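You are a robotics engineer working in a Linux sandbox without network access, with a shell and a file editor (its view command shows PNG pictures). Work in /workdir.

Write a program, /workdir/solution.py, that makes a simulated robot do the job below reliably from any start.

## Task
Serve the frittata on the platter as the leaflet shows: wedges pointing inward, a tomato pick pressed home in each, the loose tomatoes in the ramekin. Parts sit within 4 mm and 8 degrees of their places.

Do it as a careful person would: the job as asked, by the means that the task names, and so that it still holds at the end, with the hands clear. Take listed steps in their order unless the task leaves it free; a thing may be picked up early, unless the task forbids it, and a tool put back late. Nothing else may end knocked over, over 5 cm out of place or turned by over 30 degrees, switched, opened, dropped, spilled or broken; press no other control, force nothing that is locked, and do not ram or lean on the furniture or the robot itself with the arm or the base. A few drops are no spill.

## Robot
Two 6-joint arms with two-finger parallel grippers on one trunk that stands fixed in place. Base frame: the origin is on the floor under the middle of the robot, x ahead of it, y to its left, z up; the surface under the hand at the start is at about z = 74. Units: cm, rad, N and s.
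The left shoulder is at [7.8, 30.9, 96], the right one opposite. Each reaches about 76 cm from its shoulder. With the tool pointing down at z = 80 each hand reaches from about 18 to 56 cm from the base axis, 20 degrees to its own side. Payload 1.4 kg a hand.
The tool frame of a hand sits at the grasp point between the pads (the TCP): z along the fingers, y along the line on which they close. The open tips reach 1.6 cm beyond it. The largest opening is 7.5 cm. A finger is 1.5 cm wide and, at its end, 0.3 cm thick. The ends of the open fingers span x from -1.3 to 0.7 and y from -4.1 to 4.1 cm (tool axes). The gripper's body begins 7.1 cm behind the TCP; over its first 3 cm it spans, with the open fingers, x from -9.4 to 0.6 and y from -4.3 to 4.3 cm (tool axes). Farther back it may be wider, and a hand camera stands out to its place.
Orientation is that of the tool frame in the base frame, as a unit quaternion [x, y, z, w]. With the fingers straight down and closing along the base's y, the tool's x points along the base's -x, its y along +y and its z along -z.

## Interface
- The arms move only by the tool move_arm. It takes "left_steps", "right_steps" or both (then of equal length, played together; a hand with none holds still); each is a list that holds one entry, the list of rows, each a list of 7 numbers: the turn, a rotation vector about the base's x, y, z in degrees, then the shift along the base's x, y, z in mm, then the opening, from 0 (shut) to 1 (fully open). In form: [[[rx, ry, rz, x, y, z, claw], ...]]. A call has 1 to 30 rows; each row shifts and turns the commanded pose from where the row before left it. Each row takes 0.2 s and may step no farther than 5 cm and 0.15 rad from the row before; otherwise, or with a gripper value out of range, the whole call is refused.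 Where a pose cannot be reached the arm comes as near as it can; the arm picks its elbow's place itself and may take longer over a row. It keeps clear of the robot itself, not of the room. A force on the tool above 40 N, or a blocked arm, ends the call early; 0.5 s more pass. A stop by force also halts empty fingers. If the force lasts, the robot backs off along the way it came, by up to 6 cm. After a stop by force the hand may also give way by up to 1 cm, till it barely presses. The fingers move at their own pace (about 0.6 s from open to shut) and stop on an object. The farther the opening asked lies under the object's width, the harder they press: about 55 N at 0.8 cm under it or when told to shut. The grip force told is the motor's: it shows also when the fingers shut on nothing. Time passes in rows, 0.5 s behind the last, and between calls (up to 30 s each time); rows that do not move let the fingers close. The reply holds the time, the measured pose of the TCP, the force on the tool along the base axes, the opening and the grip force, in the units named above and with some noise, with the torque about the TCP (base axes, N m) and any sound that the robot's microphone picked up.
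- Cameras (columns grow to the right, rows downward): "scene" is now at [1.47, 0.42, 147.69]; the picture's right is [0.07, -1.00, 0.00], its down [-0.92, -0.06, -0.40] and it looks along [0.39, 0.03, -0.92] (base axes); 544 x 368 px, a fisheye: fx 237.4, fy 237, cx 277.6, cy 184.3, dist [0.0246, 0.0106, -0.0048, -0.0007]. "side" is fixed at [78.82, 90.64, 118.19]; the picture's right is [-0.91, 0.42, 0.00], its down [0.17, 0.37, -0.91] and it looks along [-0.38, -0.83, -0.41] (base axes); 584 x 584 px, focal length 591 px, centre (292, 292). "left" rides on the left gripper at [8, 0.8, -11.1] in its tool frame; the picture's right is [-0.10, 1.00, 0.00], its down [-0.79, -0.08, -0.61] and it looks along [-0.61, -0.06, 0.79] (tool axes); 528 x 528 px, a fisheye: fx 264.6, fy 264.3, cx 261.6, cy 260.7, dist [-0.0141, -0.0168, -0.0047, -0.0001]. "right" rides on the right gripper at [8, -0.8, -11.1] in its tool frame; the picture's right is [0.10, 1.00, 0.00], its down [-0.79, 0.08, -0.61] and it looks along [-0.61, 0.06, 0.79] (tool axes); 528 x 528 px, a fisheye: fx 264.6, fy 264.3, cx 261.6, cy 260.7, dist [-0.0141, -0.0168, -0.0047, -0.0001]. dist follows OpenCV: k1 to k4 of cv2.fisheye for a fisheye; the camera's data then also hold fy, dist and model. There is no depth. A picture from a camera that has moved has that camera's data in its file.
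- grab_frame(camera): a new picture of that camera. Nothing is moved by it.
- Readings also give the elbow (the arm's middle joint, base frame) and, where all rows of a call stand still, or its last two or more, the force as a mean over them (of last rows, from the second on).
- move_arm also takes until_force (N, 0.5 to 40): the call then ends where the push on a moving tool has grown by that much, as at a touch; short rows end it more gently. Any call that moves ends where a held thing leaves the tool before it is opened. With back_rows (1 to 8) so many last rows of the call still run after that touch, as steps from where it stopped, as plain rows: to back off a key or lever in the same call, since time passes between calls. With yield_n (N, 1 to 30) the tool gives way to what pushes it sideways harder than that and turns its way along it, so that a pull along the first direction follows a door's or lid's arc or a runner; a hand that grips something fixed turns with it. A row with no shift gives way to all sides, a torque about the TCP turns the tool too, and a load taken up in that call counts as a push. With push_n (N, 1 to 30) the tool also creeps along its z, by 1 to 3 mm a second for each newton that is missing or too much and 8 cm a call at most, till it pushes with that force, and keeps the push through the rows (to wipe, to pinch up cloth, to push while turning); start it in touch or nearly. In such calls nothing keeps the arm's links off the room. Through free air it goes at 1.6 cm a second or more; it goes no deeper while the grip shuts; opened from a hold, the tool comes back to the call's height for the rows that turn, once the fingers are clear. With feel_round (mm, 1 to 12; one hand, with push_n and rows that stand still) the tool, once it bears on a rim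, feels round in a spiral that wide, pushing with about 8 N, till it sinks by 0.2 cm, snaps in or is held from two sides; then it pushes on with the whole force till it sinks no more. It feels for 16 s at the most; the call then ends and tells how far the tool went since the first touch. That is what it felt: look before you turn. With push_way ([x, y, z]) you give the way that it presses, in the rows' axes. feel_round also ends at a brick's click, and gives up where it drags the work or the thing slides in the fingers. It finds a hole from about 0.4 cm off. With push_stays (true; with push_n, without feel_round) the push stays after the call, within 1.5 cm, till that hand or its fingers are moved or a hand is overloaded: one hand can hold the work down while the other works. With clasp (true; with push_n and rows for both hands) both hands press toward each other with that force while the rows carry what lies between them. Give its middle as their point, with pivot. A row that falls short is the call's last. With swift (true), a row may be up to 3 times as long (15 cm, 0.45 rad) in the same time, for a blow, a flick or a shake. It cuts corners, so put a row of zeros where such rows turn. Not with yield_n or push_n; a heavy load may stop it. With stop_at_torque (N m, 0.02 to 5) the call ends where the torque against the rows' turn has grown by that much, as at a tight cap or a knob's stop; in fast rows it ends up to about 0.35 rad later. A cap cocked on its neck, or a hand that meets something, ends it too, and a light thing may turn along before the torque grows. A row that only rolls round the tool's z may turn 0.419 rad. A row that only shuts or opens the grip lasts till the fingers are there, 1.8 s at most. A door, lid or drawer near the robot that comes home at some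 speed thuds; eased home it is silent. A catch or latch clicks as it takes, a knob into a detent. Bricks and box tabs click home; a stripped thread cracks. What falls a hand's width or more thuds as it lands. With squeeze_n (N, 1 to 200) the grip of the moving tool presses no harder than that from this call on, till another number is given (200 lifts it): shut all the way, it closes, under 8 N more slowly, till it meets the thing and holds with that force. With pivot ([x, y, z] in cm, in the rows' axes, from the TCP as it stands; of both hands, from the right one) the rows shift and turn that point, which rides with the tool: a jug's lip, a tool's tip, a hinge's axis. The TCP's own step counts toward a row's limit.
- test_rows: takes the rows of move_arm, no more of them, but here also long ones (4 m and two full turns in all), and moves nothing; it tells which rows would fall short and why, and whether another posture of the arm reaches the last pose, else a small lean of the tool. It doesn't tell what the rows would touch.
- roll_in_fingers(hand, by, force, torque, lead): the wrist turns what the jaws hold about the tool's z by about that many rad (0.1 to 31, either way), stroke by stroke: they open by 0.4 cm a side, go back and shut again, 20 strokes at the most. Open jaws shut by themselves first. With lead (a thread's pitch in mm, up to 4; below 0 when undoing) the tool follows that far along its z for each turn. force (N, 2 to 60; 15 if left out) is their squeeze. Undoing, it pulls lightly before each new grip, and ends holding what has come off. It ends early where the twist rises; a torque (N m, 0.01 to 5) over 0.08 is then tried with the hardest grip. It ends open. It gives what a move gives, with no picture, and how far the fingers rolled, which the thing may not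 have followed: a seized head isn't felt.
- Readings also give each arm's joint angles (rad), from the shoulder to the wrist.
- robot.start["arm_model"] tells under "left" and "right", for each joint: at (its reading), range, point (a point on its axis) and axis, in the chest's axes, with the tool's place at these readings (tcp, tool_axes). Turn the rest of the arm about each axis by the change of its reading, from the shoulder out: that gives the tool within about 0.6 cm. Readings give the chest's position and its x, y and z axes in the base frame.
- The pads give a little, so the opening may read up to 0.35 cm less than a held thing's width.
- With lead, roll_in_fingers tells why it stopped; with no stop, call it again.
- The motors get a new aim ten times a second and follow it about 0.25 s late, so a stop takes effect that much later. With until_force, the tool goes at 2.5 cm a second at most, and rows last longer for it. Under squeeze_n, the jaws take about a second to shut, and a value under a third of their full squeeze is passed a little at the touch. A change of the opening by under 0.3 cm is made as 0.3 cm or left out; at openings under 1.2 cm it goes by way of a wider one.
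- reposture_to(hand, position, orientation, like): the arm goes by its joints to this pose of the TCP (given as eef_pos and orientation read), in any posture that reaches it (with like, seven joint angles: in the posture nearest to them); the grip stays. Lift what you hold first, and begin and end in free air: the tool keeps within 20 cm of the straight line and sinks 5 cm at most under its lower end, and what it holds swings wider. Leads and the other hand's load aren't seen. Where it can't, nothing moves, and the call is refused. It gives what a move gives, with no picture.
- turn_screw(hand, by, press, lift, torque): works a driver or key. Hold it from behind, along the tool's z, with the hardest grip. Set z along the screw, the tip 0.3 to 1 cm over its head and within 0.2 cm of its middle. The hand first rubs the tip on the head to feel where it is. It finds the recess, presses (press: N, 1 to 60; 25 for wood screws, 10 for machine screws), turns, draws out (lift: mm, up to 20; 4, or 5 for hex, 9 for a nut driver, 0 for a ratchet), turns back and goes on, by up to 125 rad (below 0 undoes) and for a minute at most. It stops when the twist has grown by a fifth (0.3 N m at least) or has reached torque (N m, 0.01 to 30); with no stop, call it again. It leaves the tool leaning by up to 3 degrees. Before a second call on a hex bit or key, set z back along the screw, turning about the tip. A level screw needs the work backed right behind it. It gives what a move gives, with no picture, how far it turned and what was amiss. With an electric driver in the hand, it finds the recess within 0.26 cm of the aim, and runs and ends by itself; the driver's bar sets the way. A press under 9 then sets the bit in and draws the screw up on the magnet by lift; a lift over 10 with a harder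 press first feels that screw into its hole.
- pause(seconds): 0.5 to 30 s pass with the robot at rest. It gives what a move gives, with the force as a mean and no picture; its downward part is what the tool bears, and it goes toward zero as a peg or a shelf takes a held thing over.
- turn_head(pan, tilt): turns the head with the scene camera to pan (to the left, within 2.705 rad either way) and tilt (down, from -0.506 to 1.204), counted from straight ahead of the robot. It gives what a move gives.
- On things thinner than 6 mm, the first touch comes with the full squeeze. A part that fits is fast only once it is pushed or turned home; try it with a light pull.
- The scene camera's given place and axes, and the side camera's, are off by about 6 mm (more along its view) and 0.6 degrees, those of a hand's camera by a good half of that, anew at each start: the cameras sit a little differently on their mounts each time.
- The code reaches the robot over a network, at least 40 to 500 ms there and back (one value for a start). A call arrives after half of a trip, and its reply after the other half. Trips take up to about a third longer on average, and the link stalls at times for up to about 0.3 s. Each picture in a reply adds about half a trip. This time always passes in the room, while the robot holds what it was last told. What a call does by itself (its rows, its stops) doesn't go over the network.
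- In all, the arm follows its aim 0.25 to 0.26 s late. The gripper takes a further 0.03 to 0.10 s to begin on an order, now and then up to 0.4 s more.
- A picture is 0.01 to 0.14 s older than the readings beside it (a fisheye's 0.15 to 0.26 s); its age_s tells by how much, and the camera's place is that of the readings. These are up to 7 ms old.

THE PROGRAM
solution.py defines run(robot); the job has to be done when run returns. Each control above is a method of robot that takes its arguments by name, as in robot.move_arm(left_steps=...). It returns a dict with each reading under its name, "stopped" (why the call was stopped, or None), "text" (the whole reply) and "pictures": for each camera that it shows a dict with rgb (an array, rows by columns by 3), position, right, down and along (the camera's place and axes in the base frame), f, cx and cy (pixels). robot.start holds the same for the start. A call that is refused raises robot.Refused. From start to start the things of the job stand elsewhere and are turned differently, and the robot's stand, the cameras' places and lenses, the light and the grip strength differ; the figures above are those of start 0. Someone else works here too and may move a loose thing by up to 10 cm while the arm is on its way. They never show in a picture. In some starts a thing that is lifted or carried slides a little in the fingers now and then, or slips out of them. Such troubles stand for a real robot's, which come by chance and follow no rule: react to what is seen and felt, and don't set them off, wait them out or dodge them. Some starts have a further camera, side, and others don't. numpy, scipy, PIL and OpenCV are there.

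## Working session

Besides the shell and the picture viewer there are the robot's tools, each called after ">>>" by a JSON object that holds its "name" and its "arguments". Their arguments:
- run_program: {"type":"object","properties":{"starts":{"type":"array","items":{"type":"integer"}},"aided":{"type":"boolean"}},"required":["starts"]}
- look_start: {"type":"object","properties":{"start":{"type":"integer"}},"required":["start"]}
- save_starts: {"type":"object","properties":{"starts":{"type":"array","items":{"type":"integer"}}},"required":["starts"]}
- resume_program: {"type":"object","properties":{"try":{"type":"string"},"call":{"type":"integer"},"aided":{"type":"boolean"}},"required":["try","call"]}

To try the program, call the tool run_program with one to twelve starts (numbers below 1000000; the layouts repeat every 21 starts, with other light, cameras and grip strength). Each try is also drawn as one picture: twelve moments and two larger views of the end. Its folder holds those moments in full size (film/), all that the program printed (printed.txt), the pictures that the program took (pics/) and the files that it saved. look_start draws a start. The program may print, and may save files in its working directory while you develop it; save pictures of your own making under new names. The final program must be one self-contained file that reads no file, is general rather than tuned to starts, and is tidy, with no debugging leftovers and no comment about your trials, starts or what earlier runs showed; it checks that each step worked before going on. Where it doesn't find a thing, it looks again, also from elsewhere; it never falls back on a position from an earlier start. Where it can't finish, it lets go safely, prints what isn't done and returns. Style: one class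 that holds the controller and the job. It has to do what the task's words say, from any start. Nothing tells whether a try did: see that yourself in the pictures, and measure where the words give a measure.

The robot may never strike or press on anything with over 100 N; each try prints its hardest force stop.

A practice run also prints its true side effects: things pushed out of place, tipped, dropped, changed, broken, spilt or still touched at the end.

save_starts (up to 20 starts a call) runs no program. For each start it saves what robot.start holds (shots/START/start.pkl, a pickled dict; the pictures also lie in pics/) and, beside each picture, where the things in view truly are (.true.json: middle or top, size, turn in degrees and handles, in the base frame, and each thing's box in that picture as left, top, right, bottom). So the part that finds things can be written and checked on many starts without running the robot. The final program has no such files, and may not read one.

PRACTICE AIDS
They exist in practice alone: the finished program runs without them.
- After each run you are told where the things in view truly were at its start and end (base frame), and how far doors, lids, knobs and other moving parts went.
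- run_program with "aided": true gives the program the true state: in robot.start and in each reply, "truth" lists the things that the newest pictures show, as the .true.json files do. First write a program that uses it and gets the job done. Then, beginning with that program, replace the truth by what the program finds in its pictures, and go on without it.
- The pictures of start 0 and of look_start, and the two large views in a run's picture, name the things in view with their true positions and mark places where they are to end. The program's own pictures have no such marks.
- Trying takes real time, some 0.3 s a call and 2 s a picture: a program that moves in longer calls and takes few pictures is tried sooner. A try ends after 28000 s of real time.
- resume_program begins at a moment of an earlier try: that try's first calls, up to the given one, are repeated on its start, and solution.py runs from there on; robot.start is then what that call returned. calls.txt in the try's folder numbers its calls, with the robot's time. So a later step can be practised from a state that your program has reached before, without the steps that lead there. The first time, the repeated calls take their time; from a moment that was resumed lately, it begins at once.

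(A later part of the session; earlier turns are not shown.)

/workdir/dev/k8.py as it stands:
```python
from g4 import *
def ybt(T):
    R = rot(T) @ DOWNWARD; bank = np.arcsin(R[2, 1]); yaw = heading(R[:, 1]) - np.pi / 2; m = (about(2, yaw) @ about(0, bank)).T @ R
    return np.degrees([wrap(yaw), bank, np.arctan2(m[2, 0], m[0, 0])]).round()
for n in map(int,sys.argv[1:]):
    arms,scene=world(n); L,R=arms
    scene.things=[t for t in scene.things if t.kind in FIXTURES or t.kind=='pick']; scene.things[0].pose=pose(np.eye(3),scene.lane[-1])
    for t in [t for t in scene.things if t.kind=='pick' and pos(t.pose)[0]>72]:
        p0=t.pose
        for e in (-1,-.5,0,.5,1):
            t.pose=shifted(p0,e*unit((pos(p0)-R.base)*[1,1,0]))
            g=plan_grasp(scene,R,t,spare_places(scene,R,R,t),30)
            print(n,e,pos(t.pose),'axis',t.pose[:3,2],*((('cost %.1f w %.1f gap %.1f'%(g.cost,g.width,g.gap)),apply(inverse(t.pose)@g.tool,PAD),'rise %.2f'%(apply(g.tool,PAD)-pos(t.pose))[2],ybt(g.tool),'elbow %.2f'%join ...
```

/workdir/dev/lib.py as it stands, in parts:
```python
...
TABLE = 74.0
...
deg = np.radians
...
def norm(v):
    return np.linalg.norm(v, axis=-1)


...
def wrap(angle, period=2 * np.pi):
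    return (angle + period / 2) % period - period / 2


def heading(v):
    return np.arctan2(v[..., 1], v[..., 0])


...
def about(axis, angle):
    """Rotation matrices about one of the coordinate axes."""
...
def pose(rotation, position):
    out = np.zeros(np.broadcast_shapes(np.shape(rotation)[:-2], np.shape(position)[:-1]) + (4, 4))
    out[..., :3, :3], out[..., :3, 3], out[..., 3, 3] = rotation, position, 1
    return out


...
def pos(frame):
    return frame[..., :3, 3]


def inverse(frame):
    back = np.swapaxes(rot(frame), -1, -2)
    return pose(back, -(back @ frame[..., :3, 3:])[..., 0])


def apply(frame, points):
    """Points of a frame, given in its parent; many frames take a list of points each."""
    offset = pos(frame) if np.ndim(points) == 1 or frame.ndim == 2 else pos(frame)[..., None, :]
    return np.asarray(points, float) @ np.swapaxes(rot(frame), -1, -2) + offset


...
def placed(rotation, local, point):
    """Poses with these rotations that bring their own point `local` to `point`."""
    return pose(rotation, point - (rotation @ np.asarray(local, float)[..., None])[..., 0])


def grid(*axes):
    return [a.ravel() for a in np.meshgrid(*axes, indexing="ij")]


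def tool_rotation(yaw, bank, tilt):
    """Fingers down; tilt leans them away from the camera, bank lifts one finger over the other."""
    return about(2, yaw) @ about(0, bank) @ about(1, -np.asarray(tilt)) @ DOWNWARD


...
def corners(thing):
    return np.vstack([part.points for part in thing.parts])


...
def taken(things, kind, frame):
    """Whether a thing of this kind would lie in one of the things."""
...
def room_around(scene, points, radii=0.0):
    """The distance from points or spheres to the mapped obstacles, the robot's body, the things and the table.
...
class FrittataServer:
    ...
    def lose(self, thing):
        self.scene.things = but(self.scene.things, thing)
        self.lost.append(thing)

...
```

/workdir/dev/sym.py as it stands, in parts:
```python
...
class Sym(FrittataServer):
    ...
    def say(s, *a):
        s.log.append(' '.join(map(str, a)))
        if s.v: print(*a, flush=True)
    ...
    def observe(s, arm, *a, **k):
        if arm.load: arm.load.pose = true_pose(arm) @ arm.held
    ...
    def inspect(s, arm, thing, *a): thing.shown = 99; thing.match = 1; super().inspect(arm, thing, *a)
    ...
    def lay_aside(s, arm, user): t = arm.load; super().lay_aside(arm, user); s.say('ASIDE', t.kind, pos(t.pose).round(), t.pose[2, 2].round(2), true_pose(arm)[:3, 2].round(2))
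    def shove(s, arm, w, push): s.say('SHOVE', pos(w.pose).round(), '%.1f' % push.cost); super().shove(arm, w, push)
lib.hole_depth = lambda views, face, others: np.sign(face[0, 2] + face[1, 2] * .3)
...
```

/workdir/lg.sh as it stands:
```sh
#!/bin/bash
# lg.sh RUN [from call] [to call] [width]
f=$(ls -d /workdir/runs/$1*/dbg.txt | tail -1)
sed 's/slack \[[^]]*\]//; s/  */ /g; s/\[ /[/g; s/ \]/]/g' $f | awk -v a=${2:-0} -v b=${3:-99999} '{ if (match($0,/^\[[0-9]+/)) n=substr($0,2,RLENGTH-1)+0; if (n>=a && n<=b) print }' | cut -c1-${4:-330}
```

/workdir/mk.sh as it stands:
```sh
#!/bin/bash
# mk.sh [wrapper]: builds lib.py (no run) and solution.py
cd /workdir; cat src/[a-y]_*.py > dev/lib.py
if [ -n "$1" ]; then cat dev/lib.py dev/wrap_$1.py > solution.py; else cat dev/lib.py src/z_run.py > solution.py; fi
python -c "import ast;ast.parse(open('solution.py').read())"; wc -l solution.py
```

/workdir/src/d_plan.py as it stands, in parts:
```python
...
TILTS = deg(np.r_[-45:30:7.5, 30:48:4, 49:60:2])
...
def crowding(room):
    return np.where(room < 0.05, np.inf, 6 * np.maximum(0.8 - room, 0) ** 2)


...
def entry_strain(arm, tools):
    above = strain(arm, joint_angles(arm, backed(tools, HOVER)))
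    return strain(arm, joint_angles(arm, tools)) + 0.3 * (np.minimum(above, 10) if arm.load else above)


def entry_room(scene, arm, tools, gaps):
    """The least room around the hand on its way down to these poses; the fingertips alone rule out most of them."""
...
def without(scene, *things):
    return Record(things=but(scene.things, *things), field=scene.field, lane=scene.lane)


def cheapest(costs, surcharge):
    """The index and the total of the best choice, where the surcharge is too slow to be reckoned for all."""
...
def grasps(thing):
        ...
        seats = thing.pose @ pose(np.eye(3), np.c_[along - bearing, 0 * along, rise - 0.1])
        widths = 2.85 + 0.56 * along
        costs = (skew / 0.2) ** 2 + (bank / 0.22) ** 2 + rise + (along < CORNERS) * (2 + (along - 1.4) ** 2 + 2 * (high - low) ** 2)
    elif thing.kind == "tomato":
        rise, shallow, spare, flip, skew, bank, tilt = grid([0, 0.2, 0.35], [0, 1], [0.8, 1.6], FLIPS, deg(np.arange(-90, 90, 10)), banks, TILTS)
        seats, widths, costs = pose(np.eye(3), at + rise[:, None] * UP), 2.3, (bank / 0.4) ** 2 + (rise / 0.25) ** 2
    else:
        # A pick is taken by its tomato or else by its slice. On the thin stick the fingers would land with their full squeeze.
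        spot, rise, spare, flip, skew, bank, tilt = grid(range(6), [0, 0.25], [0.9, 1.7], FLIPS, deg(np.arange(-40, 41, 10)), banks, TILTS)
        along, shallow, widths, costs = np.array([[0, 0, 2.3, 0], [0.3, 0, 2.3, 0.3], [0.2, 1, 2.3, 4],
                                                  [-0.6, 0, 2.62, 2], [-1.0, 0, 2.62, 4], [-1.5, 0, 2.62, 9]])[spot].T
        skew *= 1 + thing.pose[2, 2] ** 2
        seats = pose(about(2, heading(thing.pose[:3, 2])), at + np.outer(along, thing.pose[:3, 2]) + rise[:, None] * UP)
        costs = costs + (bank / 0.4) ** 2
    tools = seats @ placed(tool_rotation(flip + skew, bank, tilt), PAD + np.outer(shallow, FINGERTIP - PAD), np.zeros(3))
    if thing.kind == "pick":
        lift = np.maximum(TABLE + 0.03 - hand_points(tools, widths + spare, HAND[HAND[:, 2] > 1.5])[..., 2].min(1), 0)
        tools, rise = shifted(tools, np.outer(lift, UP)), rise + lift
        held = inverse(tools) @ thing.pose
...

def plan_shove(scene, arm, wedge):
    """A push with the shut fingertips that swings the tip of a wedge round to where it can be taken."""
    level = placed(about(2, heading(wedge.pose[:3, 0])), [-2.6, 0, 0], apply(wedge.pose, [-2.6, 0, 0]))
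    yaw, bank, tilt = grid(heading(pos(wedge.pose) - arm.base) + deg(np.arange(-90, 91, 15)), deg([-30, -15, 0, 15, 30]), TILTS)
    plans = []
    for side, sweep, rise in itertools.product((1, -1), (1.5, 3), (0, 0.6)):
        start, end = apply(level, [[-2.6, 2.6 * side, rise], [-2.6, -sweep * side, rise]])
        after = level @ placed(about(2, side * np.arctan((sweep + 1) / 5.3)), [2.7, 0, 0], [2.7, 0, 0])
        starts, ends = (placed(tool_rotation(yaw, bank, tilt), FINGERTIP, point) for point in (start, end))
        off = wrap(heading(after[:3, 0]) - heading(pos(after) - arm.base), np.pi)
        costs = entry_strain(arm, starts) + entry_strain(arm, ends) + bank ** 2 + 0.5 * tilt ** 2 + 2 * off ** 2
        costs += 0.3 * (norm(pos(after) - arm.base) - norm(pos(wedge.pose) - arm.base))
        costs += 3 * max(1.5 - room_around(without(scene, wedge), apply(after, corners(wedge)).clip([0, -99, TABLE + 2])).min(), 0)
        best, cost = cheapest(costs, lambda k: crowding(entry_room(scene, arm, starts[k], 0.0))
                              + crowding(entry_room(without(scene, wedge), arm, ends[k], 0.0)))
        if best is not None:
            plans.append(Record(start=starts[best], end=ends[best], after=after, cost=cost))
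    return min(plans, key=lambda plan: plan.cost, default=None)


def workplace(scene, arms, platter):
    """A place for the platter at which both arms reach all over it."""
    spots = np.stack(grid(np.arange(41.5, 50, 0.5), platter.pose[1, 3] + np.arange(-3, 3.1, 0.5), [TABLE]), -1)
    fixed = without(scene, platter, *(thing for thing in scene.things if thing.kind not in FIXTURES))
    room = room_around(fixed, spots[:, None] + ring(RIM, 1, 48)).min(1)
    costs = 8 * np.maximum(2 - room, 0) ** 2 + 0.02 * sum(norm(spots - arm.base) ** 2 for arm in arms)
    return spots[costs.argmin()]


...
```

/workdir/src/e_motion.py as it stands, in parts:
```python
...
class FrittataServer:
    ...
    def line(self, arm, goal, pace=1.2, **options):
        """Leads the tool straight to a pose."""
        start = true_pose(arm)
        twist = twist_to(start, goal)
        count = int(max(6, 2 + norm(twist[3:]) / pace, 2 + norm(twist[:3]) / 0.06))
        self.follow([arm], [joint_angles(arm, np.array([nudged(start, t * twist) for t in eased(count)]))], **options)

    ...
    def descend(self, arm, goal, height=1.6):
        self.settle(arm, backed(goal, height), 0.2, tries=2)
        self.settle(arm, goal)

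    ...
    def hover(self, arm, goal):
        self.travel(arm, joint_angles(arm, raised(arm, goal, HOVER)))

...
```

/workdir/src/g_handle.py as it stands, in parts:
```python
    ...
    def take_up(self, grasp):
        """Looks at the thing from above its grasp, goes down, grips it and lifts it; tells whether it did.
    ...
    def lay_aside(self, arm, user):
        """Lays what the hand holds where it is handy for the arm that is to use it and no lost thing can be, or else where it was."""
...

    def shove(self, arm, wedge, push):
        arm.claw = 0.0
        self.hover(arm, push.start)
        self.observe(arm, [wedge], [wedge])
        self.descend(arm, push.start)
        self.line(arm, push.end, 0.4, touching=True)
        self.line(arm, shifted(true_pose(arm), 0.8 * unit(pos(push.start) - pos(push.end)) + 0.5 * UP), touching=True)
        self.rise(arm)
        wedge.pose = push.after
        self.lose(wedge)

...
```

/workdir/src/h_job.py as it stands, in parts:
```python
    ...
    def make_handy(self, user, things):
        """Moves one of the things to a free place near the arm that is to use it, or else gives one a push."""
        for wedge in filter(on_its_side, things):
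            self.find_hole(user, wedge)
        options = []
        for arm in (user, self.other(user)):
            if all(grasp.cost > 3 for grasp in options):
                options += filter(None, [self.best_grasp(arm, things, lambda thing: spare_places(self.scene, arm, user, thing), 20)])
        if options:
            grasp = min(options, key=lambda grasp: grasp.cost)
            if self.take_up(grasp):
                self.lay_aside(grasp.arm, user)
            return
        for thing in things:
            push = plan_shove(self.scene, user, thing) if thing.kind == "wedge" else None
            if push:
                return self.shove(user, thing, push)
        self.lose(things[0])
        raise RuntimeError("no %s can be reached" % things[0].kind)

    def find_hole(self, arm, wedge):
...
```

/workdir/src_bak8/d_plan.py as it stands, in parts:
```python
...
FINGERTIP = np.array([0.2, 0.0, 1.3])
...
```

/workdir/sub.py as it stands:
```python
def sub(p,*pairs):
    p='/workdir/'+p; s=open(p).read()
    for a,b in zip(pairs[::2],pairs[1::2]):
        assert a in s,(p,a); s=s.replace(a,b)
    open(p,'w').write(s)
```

View /workdir/v/a.png

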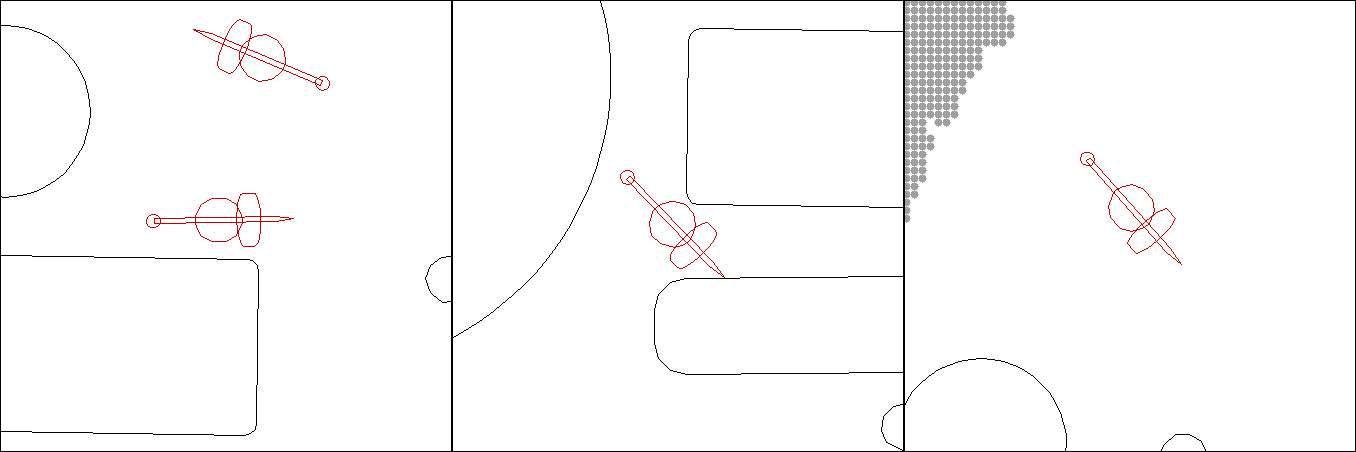

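```bash
cd /workdir; python - <<'E'
from sub import sub
s=open('src/d_plan.py').read()
a=s.index('def plan_shove'); b=s.index('def workplace')
s=s[:a]+'''# How a long thing is swung: its long axis, the spot on it that is pushed, the point that it swings about,
# how far beside the spot the fingertips come down, and at which heights from it.
SHOVES = {"wedge": (0, -2.6, 2.7, 2.6, (0, 0.6)), "pick": (2, -3.1, 5.6, 0.85, (-0.4,))}


def plan_shove(scene, arm, thing):
    """A push with the shut fingertips that swings the tip of a wedge or a pick round to where it can be taken."""
    axis, spot, hinge, beside, rises = SHOVES[thing.kind]
    level = placed(about(2, heading(thing.pose[:3, axis])), [spot, 0, 0], pos(thing.pose) + spot * thing.pose[:3, axis])
    yaw, bank, tilt = grid(heading(pos(thing.pose) - arm.base) + deg(np.arange(-90, 91, 15)), deg([-30, -15, 0, 15, 30]), TILTS)
    plans = []
    for side, sweep, rise in itertools.product((1, -1), (1.5, 3), rises):
        start, end = apply(level, [[spot, beside * side, rise], [spot, -sweep * side, rise]])
        swing = placed(about(2, side * np.arctan((sweep + 1) / (hinge - spot))), [hinge, 0, 0], [hinge, 0, 0])
        after = level @ swing @ inverse(level) @ thing.pose
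        starts, ends = (placed(tool_rotation(yaw, bank, tilt), FINGERTIP, point) for point in (start, end))
        off = wrap(heading(after[:3, axis]) - heading(pos(after) - arm.base), np.pi)
        costs = entry_strain(arm, starts) + entry_strain(arm, ends) + bank ** 2 + 0.5 * tilt ** 2 + 2 * off ** 2
        costs += 0.3 * (norm(pos(after) - arm.base) - norm(pos(thing.pose) - arm.base))
        costs += 3 * max(1.5 - room_around(without(scene, thing), apply(after, corners(thing)).clip([0, -99, TABLE + 2])).min(), 0)
        best, cost = cheapest(costs, lambda k: crowding(entry_room(scene, arm, starts[k], 0.0))
                              + crowding(entry_room(without(scene, thing), arm, ends[k], 0.0)))
        if best is not None:
            plans.append(Record(thing=thing, start=starts[best], end=ends[best], after=after, cost=cost))
    return min(plans, key=lambda plan: plan.cost, default=None)


'''+s[b:]
open('src/d_plan.py','w').write(s)
sub('src/d_plan.py','grid(range(6), [0, 0.25]','grid(range(4), [0, 0.25]','''[0.2, 1, 2.3, 4],
                                                  [-0.6, 0, 2.62, 2], [-1.0, 0, 2.62, 4], [-1.5, 0, 2.62, 9]])[spot].T''','''[0.2, 1, 2.3, 4], [-0.6, 0, 2.62, 2]])[spot].T''')
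sub('src/g_handle.py','''    def shove(self, arm, wedge, push):
        arm.claw = 0.0
        self.hover(arm, push.start)
        self.observe(arm, [wedge], [wedge])
        self.descend(arm, push.start)
        self.line(arm, push.end, 0.4, touching=True)
''','''    def shove(self, arm, push):
        thing, planned = push.thing, push.thing.pose
        if not thing.inspected:
            return self.inspect(arm, thing)
        arm.claw, thing.tries = 0.0, thing.tries + 1
        self.hover(arm, push.start)
        self.observe(arm, [thing])
        self.descend(arm, push.start)
        self.line(arm, push.end, 0.4, touching=True)
''','''        wedge.pose = push.after
        self.lose(wedge)''','''        thing.pose = push.after
        self.lose(thing)''','thing, planned = push.thing, push.thing.pose','thing = push.thing')
sub('src/h_job.py','''        if options:
            grasp = min(options, key=lambda grasp: grasp.cost)
            if self.take_up(grasp):
                self.lay_aside(grasp.arm, user)
            return
        for thing in things:
            push = plan_shove(self.scene, user, thing) if thing.kind == "wedge" else None
            if push:
                return self.shove(user, thing, push)
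        self.lose(things[0])
        raise RuntimeError("no %s can be reached" % things[0].kind)
''','''        grasp = min(options, key=lambda grasp: grasp.cost, default=None)
        for thing in things:
            if thing.kind in SHOVES and (grasp is None or grasp.cost > 14 + 3 * thing.tries):
                push = plan_shove(self.scene, user, thing)
                if push:
                    return self.shove(user, push)
        if grasp is None:
            self.lose(things[0])
            raise RuntimeError("no %s can be reached" % things[0].kind)
        if self.take_up(grasp):
            self.lay_aside(grasp.arm, user)
''')
sub('dev/sym.py',"def shove(s, arm, w, push): s.say('SHOVE', pos(w.pose).round(), '%.1f' % push.cost); super().shove(arm, w, push)","def shove(s, arm, push): s.say('SHOVE', push.thing.kind, pos(push.thing.pose).round(1), pos(push.after).round(1), ybt(push.start), '%.1f' % push.cost); super().shove(arm, push)")
E
./mk.sh dev; cd dev; (timeout 500 python sym.py 9 13 > /tmp/a.txt 2>&1 &) ; timeout 500 python sym.py 10 14 > /tmp/b.txt 2>&1; sleep 30; tail -8 /tmp/a.txt | cut -c1-700; tail -8 /tmp/b.txt | cut -c1-700
```

```text
2452 solution.py
    ~~~~~~~~~~~~~~~^^^^^^^^^^^^^
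  File "/workdir/dev/lib.py", line 2132, in make_handy
    return self.shove(user, push)
           ~~~~~~~~~~^^^^^^^^^^^^
  File "/workdir/dev/sym.py", line 48, in shove
    def shove(s, arm, push): s.say('SHOVE', push.thing.kind, pos(push.thing.pose).round(1), pos(push.after).round(1), ybt(push.start), '%.1f' % push.cost); super().shove(arm, push)
                                                                                                                      ~~~^^^^^^^^^^^^
TypeError: ybt() missing 2 required positional arguments: 'arm' and 'p'
    ~~~~~~~~~~~~~~~^^^^^^^^^^^^^
  File "/workdir/dev/lib.py", line 2132, in make_handy
    return self.shove(user, push)
           ~~~~~~~~~~^^^^^^^^^^^^
  File "/workdir/dev/sym.py", line 48, in shove
    def shove(s, arm, push): s.say('SHOVE', push.thing.kind, pos(push.thing.pose).round(1), pos(push.after).round(1), ybt(push.start), '%.1f' % push.cost); super().shove(arm, push)
                                                                                                                      ~~~^^^^^^^^^^^^
TypeError: ybt() missing 2 required positional arguments: 'arm' and 'p'
```

```bash
cd /workdir/dev; sed -i 's/ybt(push.start)/push.start[:3,2]/' sym.py; (timeout 500 python sym.py 9 13 > /tmp/a.txt 2>&1 &) ; timeout 500 python sym.py 10 14 > /tmp/b.txt 2>&1; sleep 30; tail -8 /tmp/a.txt | cut -c1-700; tail -8 /tmp/b.txt | cut -c1-700
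```

```text
9 steps 29 asides 8 rows 4950 113s {'LIMIT left -0.28 rise': 1, 'LIMIT left -0.27 travel': 1, 'SEEK wedge [35. 46. 76.]': 1, 'SHOVE pick [ 60.3 -30.6  75.2] [ 62.7 -30.1  75.2] [ 0.51 -0.   -0.86] 4.0': 2, 'SEEK pick [ 63. -30.  75.]': 1, 'PRINT the frittata is served': 1}
10 steps 31 asides 6 rows 4711 76s {'TAKE r ramekin [ 81. -27.  74.] w 0.4 cost 7.5': 2, 'LIMIT left -0.14 rise': 1, 'LIMIT left -0.13 travel': 1, 'SHOVE pick [ 52.1 -16.3  75.2] [ 51.9 -14.7  75.2] [ 0.26  0.01 -0.97] 2.3': 2, 'SEEK pick [ 52. -15.  75.]': 1, 'PRINT the frittata is served': 1}
14 steps 27 asides 6 rows 4655 59s {'SEEK wedge [31. 52. 75.]': 1, 'TAKE r pick [ 78. -35.  75.] w 2.3 cost 12.0': 2, 'PRINT the frittata is served': 1}
```

```bash
sleep 15; cat /tmp/a.txt | cut -c1-700
```

```text
9 steps 29 asides 8 rows 4950 113s {'LIMIT left -0.28 rise': 1, 'LIMIT left -0.27 travel': 1, 'SEEK wedge [35. 46. 76.]': 1, 'SHOVE pick [ 60.3 -30.6  75.2] [ 62.7 -30.1  75.2] [ 0.51 -0.   -0.86] 4.0': 2, 'SEEK pick [ 63. -30.  75.]': 1, 'PRINT the frittata is served': 1}
13 steps 29 asides 5 rows 4405 57s {'TAKE r pick [ 49. -17.  75.] w 2.6 cost 7.0': 2, 'TAKE r pick [ 79. -30.  75.] w 2.6 cost 13.2': 2, 'PRINT the frittata is served': 1}
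```

```bash
cd /workdir/dev; python k8.py 13; python sym.py v 13 | grep -n "pick" | head -20
```

```text
13 -1 [ 77.88 -30.06  75.18] axis [ 0.73  0.65 -0.21] cost 11.8 w 2.6 gap 3.5 [-0.25 -0.01 -0.65] rise 0.38 [ 21. -24.  53.] elbow 0.29
13 -0.5 [ 78.38 -30.06  75.18] axis [ 0.73  0.65 -0.21] cost 14.8 w 2.6 gap 3.5 [-0.45 -0.01 -0.7 ] rise 0.59 [ 21. -32.  53.] elbow 0.33
13 0 [ 78.88 -30.06  75.18] axis [ 0.73  0.65 -0.21] -
13 0.5 [ 79.38 -30.06  75.18] axis [ 0.73  0.65 -0.21] -
13 1 [ 79.88 -30.07  75.18] axis [ 0.73  0.65 -0.21] -
1:TAKE r pick [35. -7. 75.] w 2.3 cost 1.6
2:ASIDE pick [ 35. -40.  75.] -0.08 [ 0.38 -0.21 -0.9 ]
20:TAKE r pick [ 35. -40.  75.] w 2.3 cost 1.6
21:TAKE r pick [ 53. -43.  75.] w 2.3 cost 1.9
22:TAKE r pick [ 49. -35.  75.] w 2.3 cost 5.9
23:TAKE r pick [ 64. -39.  75.] w 2.3 cost 4.3
24:ASIDE pick [ 35. -40.  75.] -0.08 [-0.19 -0.36 -0.91]
25:TAKE r pick [ 35. -40.  75.] w 2.3 cost 0.1
26:TAKE r pick [ 49. -17.  75.] w 2.6 cost 7.0
27:TAKE r pick [ 49. -17.  75.] w 2.6 cost 7.0
28:ASIDE pick [ 35. -40.  75.] -0.26 [ 0.54 -0.56 -0.62]
29:TAKE r pick [ 35. -40.  75.] w 2.3 cost 0.4
30:TAKE r pick [ 79. -30.  75.] w 2.6 cost 13.2
31:TAKE r pick [ 79. -30.  75.] w 2.6 cost 13.2
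32:ASIDE pick [ 35. -40.  75.] -0.21 [ 0.35 -0.78 -0.51]
33:TAKE r pick [ 35. -40.  75.] w 2.3 cost 0.1
35:13 steps 29 asides 5 rows 4405 41s {'TAKE r pick [ 49. -17.  75.] w 2.6 cost 7.0': 2, 'TAKE r pick [ 79. -30.  75.] w 2.6 cost 13.2': 2, 'PRINT the frittata is served': 1}
```

>>> {"name": "run_program", "arguments": {"starts": [0,1,2,10,13,15,17], "aided": true}}

```text
start 0: the program ran to its end; ended at 2519 s after 895 calls; force stops 0; side effects: none; picture: runs/049_start0/film.png
truly, at the start (base frame, cm): serving platter middle [56.5, 1.0, 74.8], turned -90.0 degrees; salad ramekin middle [66.4, -20.9, 75.7], turned -93.0 degrees; salad tomato middle [32.6, 2.7, 75.2], turned 36.0 degrees; salad tomato middle [58.1, -42.7, 75.2], turned -22.0 degrees; salad tomato middle [44.0, -23.8, 75.8], turned 71.0 degrees; salad tomato middle [34.3, -22.5, 75.2], turned -154.0 degrees; frittata wedge middle [59.6, 46.8, 75.3], turned -39.0 degrees; frittata wedge middle [36.0, 16.8, 75.3], turned 3.0 degrees; frittata wedge middle [47.2, 22.0, 76.5], turned 0.0 degrees; frittata wedge middle [44.1, 40.5, 76.5], turned 3.0 degrees; frittata wedge middle [60.4, 30.0, 76.5], turned 180.0 degrees; frittata wedge middle [50.1, 31.3, 76.5], turned 103.0 degrees; tomato pick middle [36.0, -4.1, 75.2], turned 122.0 degrees; tomato pick middle [74.5, -30.0, 75.2], turned -27.0 degrees; tomato pick middle [31.9, -41.7, 75.2], turned -117.0 degrees; tomato pick middle [45.3, -43.2, 75.2], turned 87.0 degrees
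truly, at the end (base frame, cm): serving platter middle [42.5, 1.5, 74.8], turned -87.0 degrees; salad ramekin middle [42.5, 1.5, 76.5], turned -89.0 degrees; salad tomato middle [44.5, 1.7, 76.4], turned -7.0 degrees; salad tomato middle [40.7, 1.4, 76.4], turned 53.0 degrees; salad tomato middle [42.7, -0.4, 76.4], turned 100.0 degrees; salad tomato middle [42.4, 3.5, 76.4], turned -104.0 degrees; frittata wedge middle [34.4, 5.7, 76.1], turned 153.0 degrees; frittata wedge middle [49.9, 6.5, 76.1], turned 33.0 degrees; frittata wedge middle [42.1, 10.6, 76.1], turned 94.0 degrees; frittata wedge middle [43.0, -7.7, 76.1], turned -88.0 degrees; frittata wedge middle [34.8, -3.4, 76.1], turned -148.0 degrees; frittata wedge middle [50.4, -2.8, 76.1], turned -28.0 degrees; tomato pick middle [51.7, -3.5, 79.1], turned -102.0 degrees; tomato pick middle [33.6, -4.2, 79.1], turned 124.0 degrees; tomato pick middle [33.1, 6.3, 79.1], turned -83.0 degrees; tomato pick middle [42.0, 12.0, 79.1], turned -86.0 degrees
trying again: the hand is not on the rim
trying again: the hand is not on the rim
trying again: stopped in row 9 (left hand): the held thing left the tool; the commanded pose is now the measured one
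trying again: stopped in row 6 (left hand): the held thing left the tool; the commanded pose is now the measured one
trying again: the pick is not seen in the hand
trying again: the pick is not seen in the hand
trying again: stopped in row 7 (right hand): the held thing left the tool; the commanded pose is now the measured one
the frittata is served
calls 895 [1, 4, 6] 6 real 2537

start 1: the program ran to its end; ended at 2158 s after 818 calls; force stops 0; side effects: none; picture: runs/049_start1/film.png
truly, at the start (base frame, cm): serving platter middle [56.5, -4.0, 74.8], turned -90.0 degrees; salad ramekin middle [73.6, -38.0, 75.7], turned -157.0 degrees; salad tomato middle [56.6, -42.0, 75.2], turned -119.0 degrees; salad tomato middle [36.6, -30.7, 75.2], turned 75.0 degrees; salad tomato middle [51.3, -46.7, 75.2], turned 21.0 degrees; salad tomato middle [30.7, -1.0, 75.2], turned 15.0 degrees; frittata wedge middle [50.5, 33.6, 76.5], turned 8.0 degrees; frittata wedge middle [49.6, 25.6, 76.5], turned -11.0 degrees; frittata wedge middle [51.3, 16.4, 76.5], turned 179.0 degrees; frittata wedge middle [59.8, 39.7, 76.2], turned 131.0 degrees; frittata wedge middle [71.8, 33.3, 76.1], turned 3.0 degrees; frittata wedge middle [67.9, 21.1, 76.5], turned -93.0 degrees; tomato pick middle [22.9, -17.7, 75.2], turned 100.0 degrees; tomato pick middle [43.9, -37.7, 75.8], turned 100.0 degrees; tomato pick middle [27.3, -44.0, 75.2], turned -165.0 degrees; tomato pick middle [42.4, -21.3, 75.8], turned 165.0 degrees
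truly, at the end (base frame, cm): serving platter middle [42.6, -1.1, 74.8], turned -89.0 degrees; salad ramekin middle [42.7, -1.1, 76.5], turned -172.0 degrees; salad tomato middle [44.8, -1.0, 76.4], turned -84.0 degrees; salad tomato middle [42.6, 0.9, 76.4], turned 147.0 degrees; salad tomato middle [40.7, -1.2, 76.4], turned 31.0 degrees; salad tomato middle [42.8, -2.7, 76.4], turned 22.0 degrees; frittata wedge middle [42.5, -10.0, 76.1], turned -89.0 degrees; frittata wedge middle [50.4, -5.4, 76.1], turned -29.0 degrees; frittata wedge middle [34.7, -5.7, 76.1], turned -150.0 degrees; frittata wedge middle [50.3, 3.8, 76.1], turned 31.0 degrees; frittata wedge middle [42.4, 8.1, 76.1], turned 92.0 degrees; frittata wedge middle [34.5, 3.3, 76.1], turned 148.0 degrees; tomato pick middle [33.3, 4.0, 79.1], turned -94.0 degrees; tomato pick middle [51.7, -6.0, 79.1], turned -105.0 degrees; tomato pick middle [33.5, -6.4, 79.1], turned -80.0 degrees; tomato pick middle [51.5, 4.6, 79.1], turned -36.0 degrees
the frittata is served
calls 818 [1, 4, 6] 6 real 2236

start 2: the program ran to its end; ended at 2236 s after 837 calls; force stops 0; side effects: none; picture: runs/049_start2/film.png
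truly, at the start (base frame, cm): serving platter middle [56.5, -9.0, 74.8], turned -90.0 degrees; salad ramekin middle [72.1, -37.5, 75.7], turned 57.0 degrees; salad tomato middle [38.9, -13.2, 75.2], turned -94.0 degrees; salad tomato middle [34.1, -28.8, 75.2], turned -178.0 degrees; salad tomato middle [63.5, -49.9, 75.2], turned 36.0 degrees; salad tomato middle [33.1, -34.7, 75.2], turned -100.0 degrees; frittata wedge middle [34.8, 4.1, 75.3], turned -66.0 degrees; frittata wedge middle [70.5, 20.3, 75.3], turned -116.0 degrees; frittata wedge middle [37.9, 18.9, 75.3], turned 81.0 degrees; frittata wedge middle [48.8, 20.1, 76.5], turned 90.0 degrees; frittata wedge middle [59.8, 13.7, 76.5], turned 155.0 degrees; frittata wedge middle [58.0, 37.5, 75.3], turned 154.0 degrees; tomato pick middle [47.6, -40.4, 75.2], turned -85.0 degrees; tomato pick middle [66.9, -27.8, 75.2], turned -75.0 degrees; tomato pick middle [30.7, -48.4, 75.2], turned -165.0 degrees; tomato pick middle [39.2, -26.3, 75.2], turned 79.0 degrees
truly, at the end (base frame, cm): serving platter middle [42.8, -7.6, 74.8], turned -89.0 degrees; salad ramekin middle [42.7, -7.5, 76.5], turned 163.0 degrees; salad tomato middle [44.8, -7.2, 76.4], turned -94.0 degrees; salad tomato middle [42.8, -5.6, 76.4], turned -113.0 degrees; salad tomato middle [40.8, -7.7, 76.4], turned 63.0 degrees; salad tomato middle [42.8, -9.3, 76.4], turned -58.0 degrees; frittata wedge middle [50.6, -2.6, 76.1], turned 31.0 degrees; frittata wedge middle [34.9, -3.1, 76.1], turned 151.0 degrees; frittata wedge middle [43.0, -16.7, 76.1], turned -89.0 degrees; frittata wedge middle [50.6, -11.8, 76.1], turned -29.0 degrees; frittata wedge middle [42.6, 1.6, 76.1], turned 92.0 degrees; frittata wedge middle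 [35.0, -12.2, 76.1], turned -151.0 degrees; tomato pick middle [33.7, -2.4, 79.1], turned -78.0 degrees; tomato pick middle [33.8, -12.9, 79.1], turned -135.0 degrees; tomato pick middle [43.1, -18.1, 79.1], turned 162.0 degrees; tomato pick middle [51.8, -12.5, 79.1], turned -107.0 degrees
trying again: the wedge cannot be set down as it is held
the frittata is served
calls 837 [1, 4, 6] 6 real 2255

start 10: the program ran to its end; ended at 1984 s after 829 calls; force stops 0; side effects: fp tomato3 broken; picture: runs/049_start10/film.png
truly, at the start (base frame, cm): serving platter middle [56.5, 1.0, 74.8], turned -90.0 degrees; salad ramekin middle [80.8, -26.6, 75.7], turned 169.0 degrees; salad tomato middle [36.3, -20.1, 75.2], turned 81.0 degrees; salad tomato middle [22.0, -28.3, 75.2], turned -154.0 degrees; salad tomato middle [34.2, -28.8, 75.2], turned -122.0 degrees; salad tomato middle [66.4, -16.5, 75.2], turned -63.0 degrees; frittata wedge middle [53.8, 38.5, 76.5], turned 165.0 degrees; frittata wedge middle [34.8, 12.2, 75.3], turned 7.0 degrees; frittata wedge middle [33.6, -0.1, 75.3], turned 20.0 degrees; frittata wedge middle [38.5, 30.8, 75.3], turned 88.0 degrees; frittata wedge middle [68.4, 40.1, 76.3], turned 29.0 degrees; frittata wedge middle [56.4, 27.1, 76.5], turned -161.0 degrees; tomato pick middle [66.7, -36.4, 75.2], turned 99.0 degrees; tomato pick middle [52.5, -41.5, 75.2], turned -77.0 degrees; tomato pick middle [47.5, -21.6, 75.2], turned -47.0 degrees; tomato pick middle [64.4, -23.2, 75.2], turned 67.0 degrees
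truly, at the end (base frame, cm): serving platter middle [42.3, 1.5, 74.8], turned -90.0 degrees; salad ramekin middle [42.4, 1.5, 76.5], turned -77.0 degrees; salad tomato middle [42.4, 3.8, 76.4], turned 72.0 degrees; salad tomato middle [42.6, -0.2, 76.4], turned -64.0 degrees; salad tomato middle [40.7, 1.6, 76.4], turned -91.0 degrees; salad tomato middle [44.2, 1.5, 76.3], turned -74.0 degrees; frittata wedge middle [50.2, 6.2, 76.1], turned 29.0 degrees; frittata wedge middle [42.3, 10.8, 76.1], turned 90.0 degrees; frittata wedge middle [42.4, -7.6, 76.1], turned -90.0 degrees; frittata wedge middle [50.2, -2.9, 76.1], turned -29.0 degrees; frittata wedge middle [34.3, 6.2, 76.1], turned 149.0 degrees; frittata wedge middle [34.5, -2.9, 76.1], turned -149.0 degrees; tomato pick middle [33.1, 6.9, 79.1], turned -51.0 degrees; tomato pick middle [51.4, 6.9, 79.1], turned -83.0 degrees; tomato pick middle [42.4, -9.0, 79.1], turned 171.0 degrees; tomato pick middle [51.4, -3.6, 79.1], turned 92.0 degrees
trying again: the wedge is not where it was
trying again: stopped in row 8 (left hand): the held thing left the tool; the commanded pose is now the measured one
trying again: the hand is not on the rim
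trying again: stopped in row 7 (left hand): the held thing left the tool; the commanded pose is now the measured one
trying again: the wedge is not where it was
trying again: the pick is not seen in the hand
trying again: stopped in row 7 (right hand): the held thing left the tool; the commanded pose is now the measured one
the frittata is served
calls 829 [1, 4, 6] 6 real 2132

start 13: the program ran to its end; ended at 1931 s after 743 calls; force stops 0; side effects: none; picture: runs/049_start13/film.png
truly, at the start (base frame, cm): serving platter middle [56.5, 1.0, 74.8], turned -90.0 degrees; salad ramekin middle [67.0, -22.5, 75.7], turned -90.0 degrees; salad tomato middle [32.6, -25.6, 75.2], turned 88.0 degrees; salad tomato middle [35.2, -17.2, 75.2], turned 16.0 degrees; salad tomato middle [38.9, -28.2, 75.2], turned -42.0 degrees; salad tomato middle [66.3, -32.6, 75.2], turned -107.0 degrees; frittata wedge middle [63.1, 47.5, 75.3], turned -91.0 degrees; frittata wedge middle [47.4, 31.9, 76.5], turned -166.0 degrees; frittata wedge middle [47.2, 22.0, 76.5], turned 0.0 degrees; frittata wedge middle [54.8, 44.7, 76.0], turned -68.0 degrees; frittata wedge middle [60.4, 30.0, 76.5], turned 180.0 degrees; frittata wedge middle [34.7, 18.5, 75.3], turned 22.0 degrees; tomato pick middle [49.0, -16.7, 75.2], turned 46.0 degrees; tomato pick middle [78.8, -30.1, 75.2], turned 36.0 degrees; tomato pick middle [53.1, -43.3, 75.2], turned 27.0 degrees; tomato pick middle [63.7, -39.4, 75.2], turned 139.0 degrees
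truly, at the end (base frame, cm): serving platter middle [42.4, 0.8, 74.8], turned -93.0 degrees; salad ramekin middle [42.4, 0.9, 76.5], turned -36.0 degrees; salad tomato middle [42.4, 2.6, 76.3], turned 94.0 degrees; salad tomato middle [44.1, 0.8, 76.4], turned 7.0 degrees; salad tomato middle [42.4, -1.3, 76.4], turned 11.0 degrees; salad tomato middle [40.5, 0.8, 76.4], turned -115.0 degrees; frittata wedge middle [34.8, 5.6, 76.1], turned 147.0 degrees; frittata wedge middle [34.3, -3.2, 76.1], turned -153.0 degrees; frittata wedge middle [50.2, 4.9, 76.1], turned 27.0 degrees; frittata wedge middle [41.8, -8.3, 76.1], turned -93.0 degrees; frittata wedge middle [42.7, 9.9, 76.1], turned 87.0 degrees; frittata wedge middle [49.8, -4.0, 76.1], turned -34.0 degrees; tomato pick middle [41.7, -9.7, 79.1], turned -89.0 degrees; tomato pick middle [33.1, -3.9, 79.1], turned -54.0 degrees; tomato pick middle [42.7, 11.3, 79.1], turned -76.0 degrees; tomato pick middle [33.6, 6.4, 79.1], turned -76.0 degrees
trying again: the hand is not on the rim
trying again: the wedge is not where it was
the frittata is served
calls 743 [1, 4, 6] 6 real 2046

start 15: the program ran to its end; ended at 2135 s after 777 calls; force stops 0; side effects: none; picture: runs/049_start15/film.png
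truly, at the start (base frame, cm): serving platter middle [56.5, 1.0, 74.8], turned -90.0 degrees; salad ramekin middle [66.2, -25.4, 75.7], turned 25.0 degrees; salad tomato middle [36.0, -10.7, 75.2], turned -97.0 degrees; salad tomato middle [37.3, -1.3, 75.2], turned -86.0 degrees; salad tomato middle [53.1, -42.1, 75.2], turned 105.0 degrees; salad tomato middle [58.0, -40.8, 75.2], turned -163.0 degrees; frittata wedge middle [59.0, 44.6, 75.9], turned -63.0 degrees; frittata wedge middle [51.4, 29.6, 76.5], turned 1.0 degrees; frittata wedge middle [36.5, 23.1, 75.3], turned 87.0 degrees; frittata wedge middle [70.9, 37.3, 76.3], turned -67.0 degrees; frittata wedge middle [62.5, 23.8, 76.5], turned -56.0 degrees; frittata wedge middle [34.1, 12.0, 75.3], turned -51.0 degrees; tomato pick middle [49.9, -13.5, 75.6], turned 45.0 degrees; tomato pick middle [68.9, -38.0, 75.2], turned 66.0 degrees; tomato pick middle [34.8, -29.5, 75.2], turned 130.0 degrees; tomato pick middle [39.3, -24.8, 75.2], turned -166.0 degrees
truly, at the end (base frame, cm): serving platter middle [42.7, 1.8, 74.8], turned -93.0 degrees; salad ramekin middle [42.7, 1.8, 76.5], turned 91.0 degrees; salad tomato middle [40.8, 1.9, 76.4], turned -67.0 degrees; salad tomato middle [42.5, -0.3, 76.4], turned -94.0 degrees; salad tomato middle [44.6, 1.7, 76.4], turned 106.0 degrees; salad tomato middle [42.6, 3.6, 76.4], turned -58.0 degrees; frittata wedge middle [43.1, 10.8, 76.1], turned 86.0 degrees; frittata wedge middle [42.2, -7.4, 76.1], turned -93.0 degrees; frittata wedge middle [50.4, -3.1, 76.1], turned -33.0 degrees; frittata wedge middle [35.0, 6.9, 76.1], turned 148.0 degrees; frittata wedge middle [50.6, 5.9, 76.1], turned 27.0 degrees; frittata wedge middle [34.6, -2.5,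 76.1], turned -152.0 degrees; tomato pick middle [42.1, -8.8, 79.1], turned 86.0 degrees; tomato pick middle [33.4, -3.1, 79.1], turned -30.0 degrees; tomato pick middle [51.5, -3.8, 79.1], turned -108.0 degrees; tomato pick middle [43.2, 12.2, 79.1], turned 23.0 degrees
trying again: the hand is not on the rim
trying again: the hand is not on the rim
trying again: the pick has shifted
the frittata is served
calls 777 [1, 4, 6] 6 real 2185

start 17: the program ran to its end; ended at 2171 s after 890 calls; force stops 0; side effects: none; picture: runs/049_start17/film.png
truly, at the start (base frame, cm): serving platter middle [56.5, 1.0, 74.8], turned -90.0 degrees; salad ramekin middle [66.6, -21.4, 75.7], turned 148.0 degrees; salad tomato middle [30.2, -17.5, 75.2], turned -161.0 degrees; salad tomato middle [36.8, -1.6, 75.2], turned 53.0 degrees; salad tomato middle [58.7, -36.5, 75.2], turned 55.0 degrees; salad tomato middle [73.6, -35.2, 75.2], turned 63.0 degrees; frittata wedge middle [48.6, 39.7, 76.5], turned -160.0 degrees; frittata wedge middle [37.5, 32.1, 75.3], turned -96.0 degrees; frittata wedge middle [35.4, 17.4, 75.3], turned -42.0 degrees; frittata wedge middle [47.5, 28.6, 76.5], turned 16.0 degrees; frittata wedge middle [64.7, 23.9, 76.5], turned 72.0 degrees; frittata wedge middle [63.8, 45.0, 75.3], turned 146.0 degrees; tomato pick middle [34.8, 6.6, 75.2], turned 38.0 degrees; tomato pick middle [47.7, -33.3, 75.2], turned 62.0 degrees; tomato pick middle [45.9, -27.5, 75.8], turned -87.0 degrees; tomato pick middle [39.0, -19.6, 75.2], turned 157.0 degrees
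truly, at the end (base frame, cm): serving platter middle [42.3, 0.8, 74.8], turned -91.0 degrees; salad ramekin middle [42.2, 0.7, 76.5], turned 135.0 degrees; salad tomato middle [43.9, 0.6, 76.4], turned -91.0 degrees; salad tomato middle [40.5, 0.6, 76.4], turned -37.0 degrees; salad tomato middle [42.2, 2.5, 76.4], turned 156.0 degrees; salad tomato middle [42.2, -1.2, 76.4], turned 138.0 degrees; frittata wedge middle [50.0, 5.1, 76.1], turned 30.0 degrees; frittata wedge middle [49.9, -3.9, 76.1], turned -29.0 degrees; frittata wedge middle [42.1, -8.4, 76.1], turned -90.0 degrees; frittata wedge middle [34.5, -3.4, 76.1], turned -150.0 degrees; frittata wedge middle [34.5, 5.4, 76.1], turned 149.0 degrees; frittata wedge middle [42.2, 9.8, 76.1], turned 89.0 degrees; tomato pick middle [42.2, 11.2, 79.1], turned -82.0 degrees; tomato pick middle [33.3, -4.1, 79.1], turned -36.0 degrees; tomato pick middle [51.2, 5.8, 79.1], turned -92.0 degrees; tomato pick middle [33.3, 6.1, 79.1], turned 37.0 degrees
trying again: the hand is not on the rim
trying again: the wedge is not where it was
trying again: the wedge cannot be set down as it is held
trying again: the grip on the wedge failed
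the frittata is served
calls 890 [1, 4, 6] 6 real 2213
```

```bash
cd /workdir; awk 'NR%8==1' mon.txt | cut -c1-120 | head -20; pkill -f mon.sh; ls runs | tail -8; for n in 0 1 2 10 13 15 17; do echo == $n; ./lg.sh 049_start$n/ 2>/dev/null | head -0; grep "TR end" runs/049_start$n/dbg.txt; done
```

```text
nohup: failed to run command 'setsid': No such file or directory
048_start35
049_start0
049_start1
049_start10
049_start13
049_start15
049_start17
049_start2
== 0
[895 2518s] TR end [42.5, 1.5, 74.8] -87.0 [(0, -0.2, 0.2, 0), (1, 0.0, -0.1, 1), (2, 0.0, -0.1, 0), (3, 0.0, -0.1, -1), (4, 0.1, 0.0, -1), (5, -0.1, -0.2, -1)]
== 1
[818 2157s] TR end [42.6, -1.1, 74.8] -89.0 [(0, 0.0, 0.2, 0), (1, 0.1, 0.0, 1), (2, 0.1, 0.1, -3), (3, 0.1, -0.1, -1), (4, -0.2, -0.3, 0), (5, -0.2, 0.0, 0)]
== 2
[837 2236s] TR end [42.8, -7.6, 74.8] -89.0 [(0, 0.2, 0.3, 0), (1, 0.1, 0.0, 1), (2, 0.0, -0.1, 0), (3, -0.0, -0.1, -2), (4, 0.0, 0.0, 0), (5, -0.2, 0.1, 0)]
== 10
[829 1984s] TR end [42.3, 1.5, 74.8] -90.0 [(0, 0.1, 0.1, -1), (1, 0.2, 0.0, 0), (2, 0.2, -0.1, -1), (3, -0.1, -0.1, 1), (4, 0.0, 0.1, 0), (5, -0.0, 0.1, 1)]
== 13
[743 1930s] TR end [42.4, 0.8, 74.8] -93.0 [(0, -0.3, 0.1, 0), (1, 0.0, 0.2, 0), (2, -0.1, 0.1, 0), (3, -0.0, -0.1, 0), (4, 0.0, -0.1, 0), (5, -0.3, 0.0, -1)]
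== 15
[777 2134s] TR end [42.7, 1.8, 74.8] -93.0 [(0, -0.2, 0.1, 0), (1, -0.1, 0.1, -1), (2, 0.2, -0.1, 1), (3, 0.1, 0.2, 1), (4, 0.1, -0.0, 0), (5, 0.0, 0.1, 0)]
== 17
[890 2171s] TR end [42.3, 0.8, 74.8] -91.0 [(0, -0.3, 0.0, 1), (1, -0.1, 0.3, 0), (2, -0.0, 0.1, 0), (3, -0.2, -0.1, 1), (4, 0.1, -0.0, 1), (5, -0.1, -0.1, 2)]
```

```bash
cd /workdir; ./lg.sh 049_start10 | grep "TAKE\|fingers\|PRINT\|TEXT\|SHOVE" | grep -v "release" | awk '/TAKE/{printf "\n%s %s %s %s %s %s %s: ", $1,$4,$5,$6,$7,$8,$12; n=0; next} /PRINT|TEXT|SHOVE/{printf " !!%s", substr($0,1,60); next} {n++; if(n<6) {$1="";$2="";$3=""; printf "%s |", $0}}' | sed 's/  */ /g' | cut -c1-330
```

```text
[48 left wedge [34.97 11.95 75.31] 1.5: !![50 148s] PRINT trying again: the wedge is not where it was
[56 left wedge [33.75 -0.35 75.26] 1.5: 5.01 200 (5.05, 2.4) | 0.00 14 (4.83, 12.5) | !! TEXT 65 stopped in row 8 (left hand): the held thing left t !![65 177s] PRINT trying again: stopped in row 8 (left hand): 
[71 right pick [29.77 -11.12 75.21] 1.6: 2.31 200 (2.36, 2.1) | 4.16 (4.14, 0.0) |
[87 left wedge [35.9 -0.12 75.3] 4.6: 5.00 200 (5.02, 2.9) | 0.00 14 (4.83, 12.9) | 6.63 (6.61, 0.1) | 0.00 30 (0.42, 27.8) | !! TEXT 126 stopped in row 10 (right hand): the held thing lef 2.00 (2.01, 0.0) | !![130 330s] PRINT trying again: the hand is not on the rim
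[148 right ramekin [80.93 -26.92 73.97] 6.2: 
[152 right ramekin [80.9 -26.96 74.] 6.1: 0.40 200 (0.53, 8.1) | 0.00 21 (0.49, 20.8) | 2.29 (2.28, 0.1) |
[183 right tomato [36.43 -20.37 75.18] 0.0: 2.30 200 (2.32, 3.0) | 3.02 (3.04, 0.0) |
[200 right tomato [66.52 -16.81 75.17] 0.1: 
[204 right tomato [66.45 -16.89 75.19] 0.1: 2.33 200 (2.39, 0.2) | 2.11 9 (2.01, 2.8) | 3.21 (3.23, 0.1) |
[221 right tomato [34.31 -29.05 75.18] 0.0: 2.33 200 (2.36, 1.7) | 3.56 (3.57, 0.2) |
[237 right tomato [22.05 -28.51 75.22] 0.4: !! TEXT 243 stopped in row 1 (right hand): the held thing left 2.30 200 (2.32, 2.6) | 3.02 (3.0, 0.0) |
[254 left wedge [38.65 30.63 75.34] 1.2: 5.04 200 (5.05, 1.8) | 0.00 14 (4.83, 11.7) | 6.63 (6.61, 0.0) |
[279 left wedge [33.4 19.87 75.3] 4.1: 5.03 200 (5.05, 2.1) | 0.00 14 (4.83, 11.8) | !! TEXT 288 stopped in row 7 (left hand): the held thing left !![288 692s] PRINT trying again: stopped in row 7 (left hand):
[294 left wedge [33.08 50.13 75.3] 5.6: 4.98 200 (5.02, 3.7) | 0.00 14 (4.86, 9.2) | 6.66 (6.69, 0.0) |
[318 left wedge [54.05 38.25 76.49] 3.0: 5.00 200 (5.05, 4.5) | 0.00 14 (4.9, 9.3) | 6.59 (6.57, 0.0) |
[346 left wedge [56.57 26.89 76.49] 1.2: 4.99 200 (5.02, 3.4) | 0.00 14 (4.9, 9.7) | 6.10 (6.08, 0.1) |
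[369 left wedge [35.84 19.98 75.3] 4.7: 5.00 200 (5.05, 3.2) | 0.00 14 (4.9, 8.9) | 6.70 (6.69, 0.0) |
[391 left wedge [68.75 39.78 76.14] 3.5: 
[396 left wedge [68.46 39.95 76.32] 3.3: 3.61 200 (3.65, 2.0) | 0.00 14 (3.5, 7.7) | 5.22 (5.21, 0.0) |
[415 left wedge [32.97 49.63 76.4] 1.3: !![418 992s] PRINT trying again: the wedge is not where it was
[425 left wedge [32.97 50.1 75.3] 2.6: 5.04 200 (5.05, 2.2) | 0.00 14 (4.83, 13.0) | 6.63 (6.61, 0.1) |
[448 right pick [52.58 -41.76 75.19] 1.6: 2.25 200 (2.32, 4.5) | !![463 1098s] PRINT trying again: the pick is not seen in the 4.08 (4.1, 0.1) |
[474 right pick [32.96 -22.15 75.19] 0.1: 2.32 200 (2.36, 3.1) | 0.00 21 (2.17, 20.3) | !! TEXT 505 heard: snap 3.97 (3.99, 0.0) |
[516 right pick [35.01 -40.02 75.19] 1.6: 2.31 200 (2.32, 3.4) | 0.00 21 (2.17, 20.5) | !! TEXT 555 heard: snap 3.97 (3.99, 0.0) |
[568 right pick [64.53 -23.48 75.17] 2.5: 
[573 right pick [64.56 -23.36 75.18] 2.1: 2.31 200 (2.32, 2.4) | !! TEXT 589 stopped in row 7 (right hand): the held thing left !![589 1396s] PRINT trying again: stopped in row 7 (right hand !! TEXT 590 heard: thud 3.72 (3.72, 0.0) |
[598 right pick [47.14 -9.57 76.] 3.4: 2.25 200 (2.32, 4.0) | 0.00 21 (2.17, 21.3) | !! TEXT 630 heard: snap 3.97 (3.99, 0.0) |
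[638 right pick [66.69 -36.6 75.2] 2.6: 2.31 200 (2.32, 3.0) | 0.00 21 (2.17, 20.4) | !! TEXT 680 heard: snap 3.97 (3.99, 0.0) |
[688 right pick [47.66 -21.89 75.19] 4.1: 2.31 200 (2.32, 2.9) | 0.00 21 (2.17, 20.7) | !! TEXT 721 heard: snap 3.97 (3.99, 0.0) | !![734 1739s] SHOVE !![738 1753s] SHOVE
[751 right pick [52.14 -15.56 75.19] 7.9: 2.31 200 (2.36, 2.5) | 4.16 (4.14, 0.1) |
[768 right pick [33.01 -22.11 75.19] 1.6: 2.26 200 (2.32, 3.8) | 0.00 21 (2.17, 20.8) | !! TEXT 808 heard: snap 3.97 (3.99, 0.1) | !![828 1984s] PRINT the frittata is served
```

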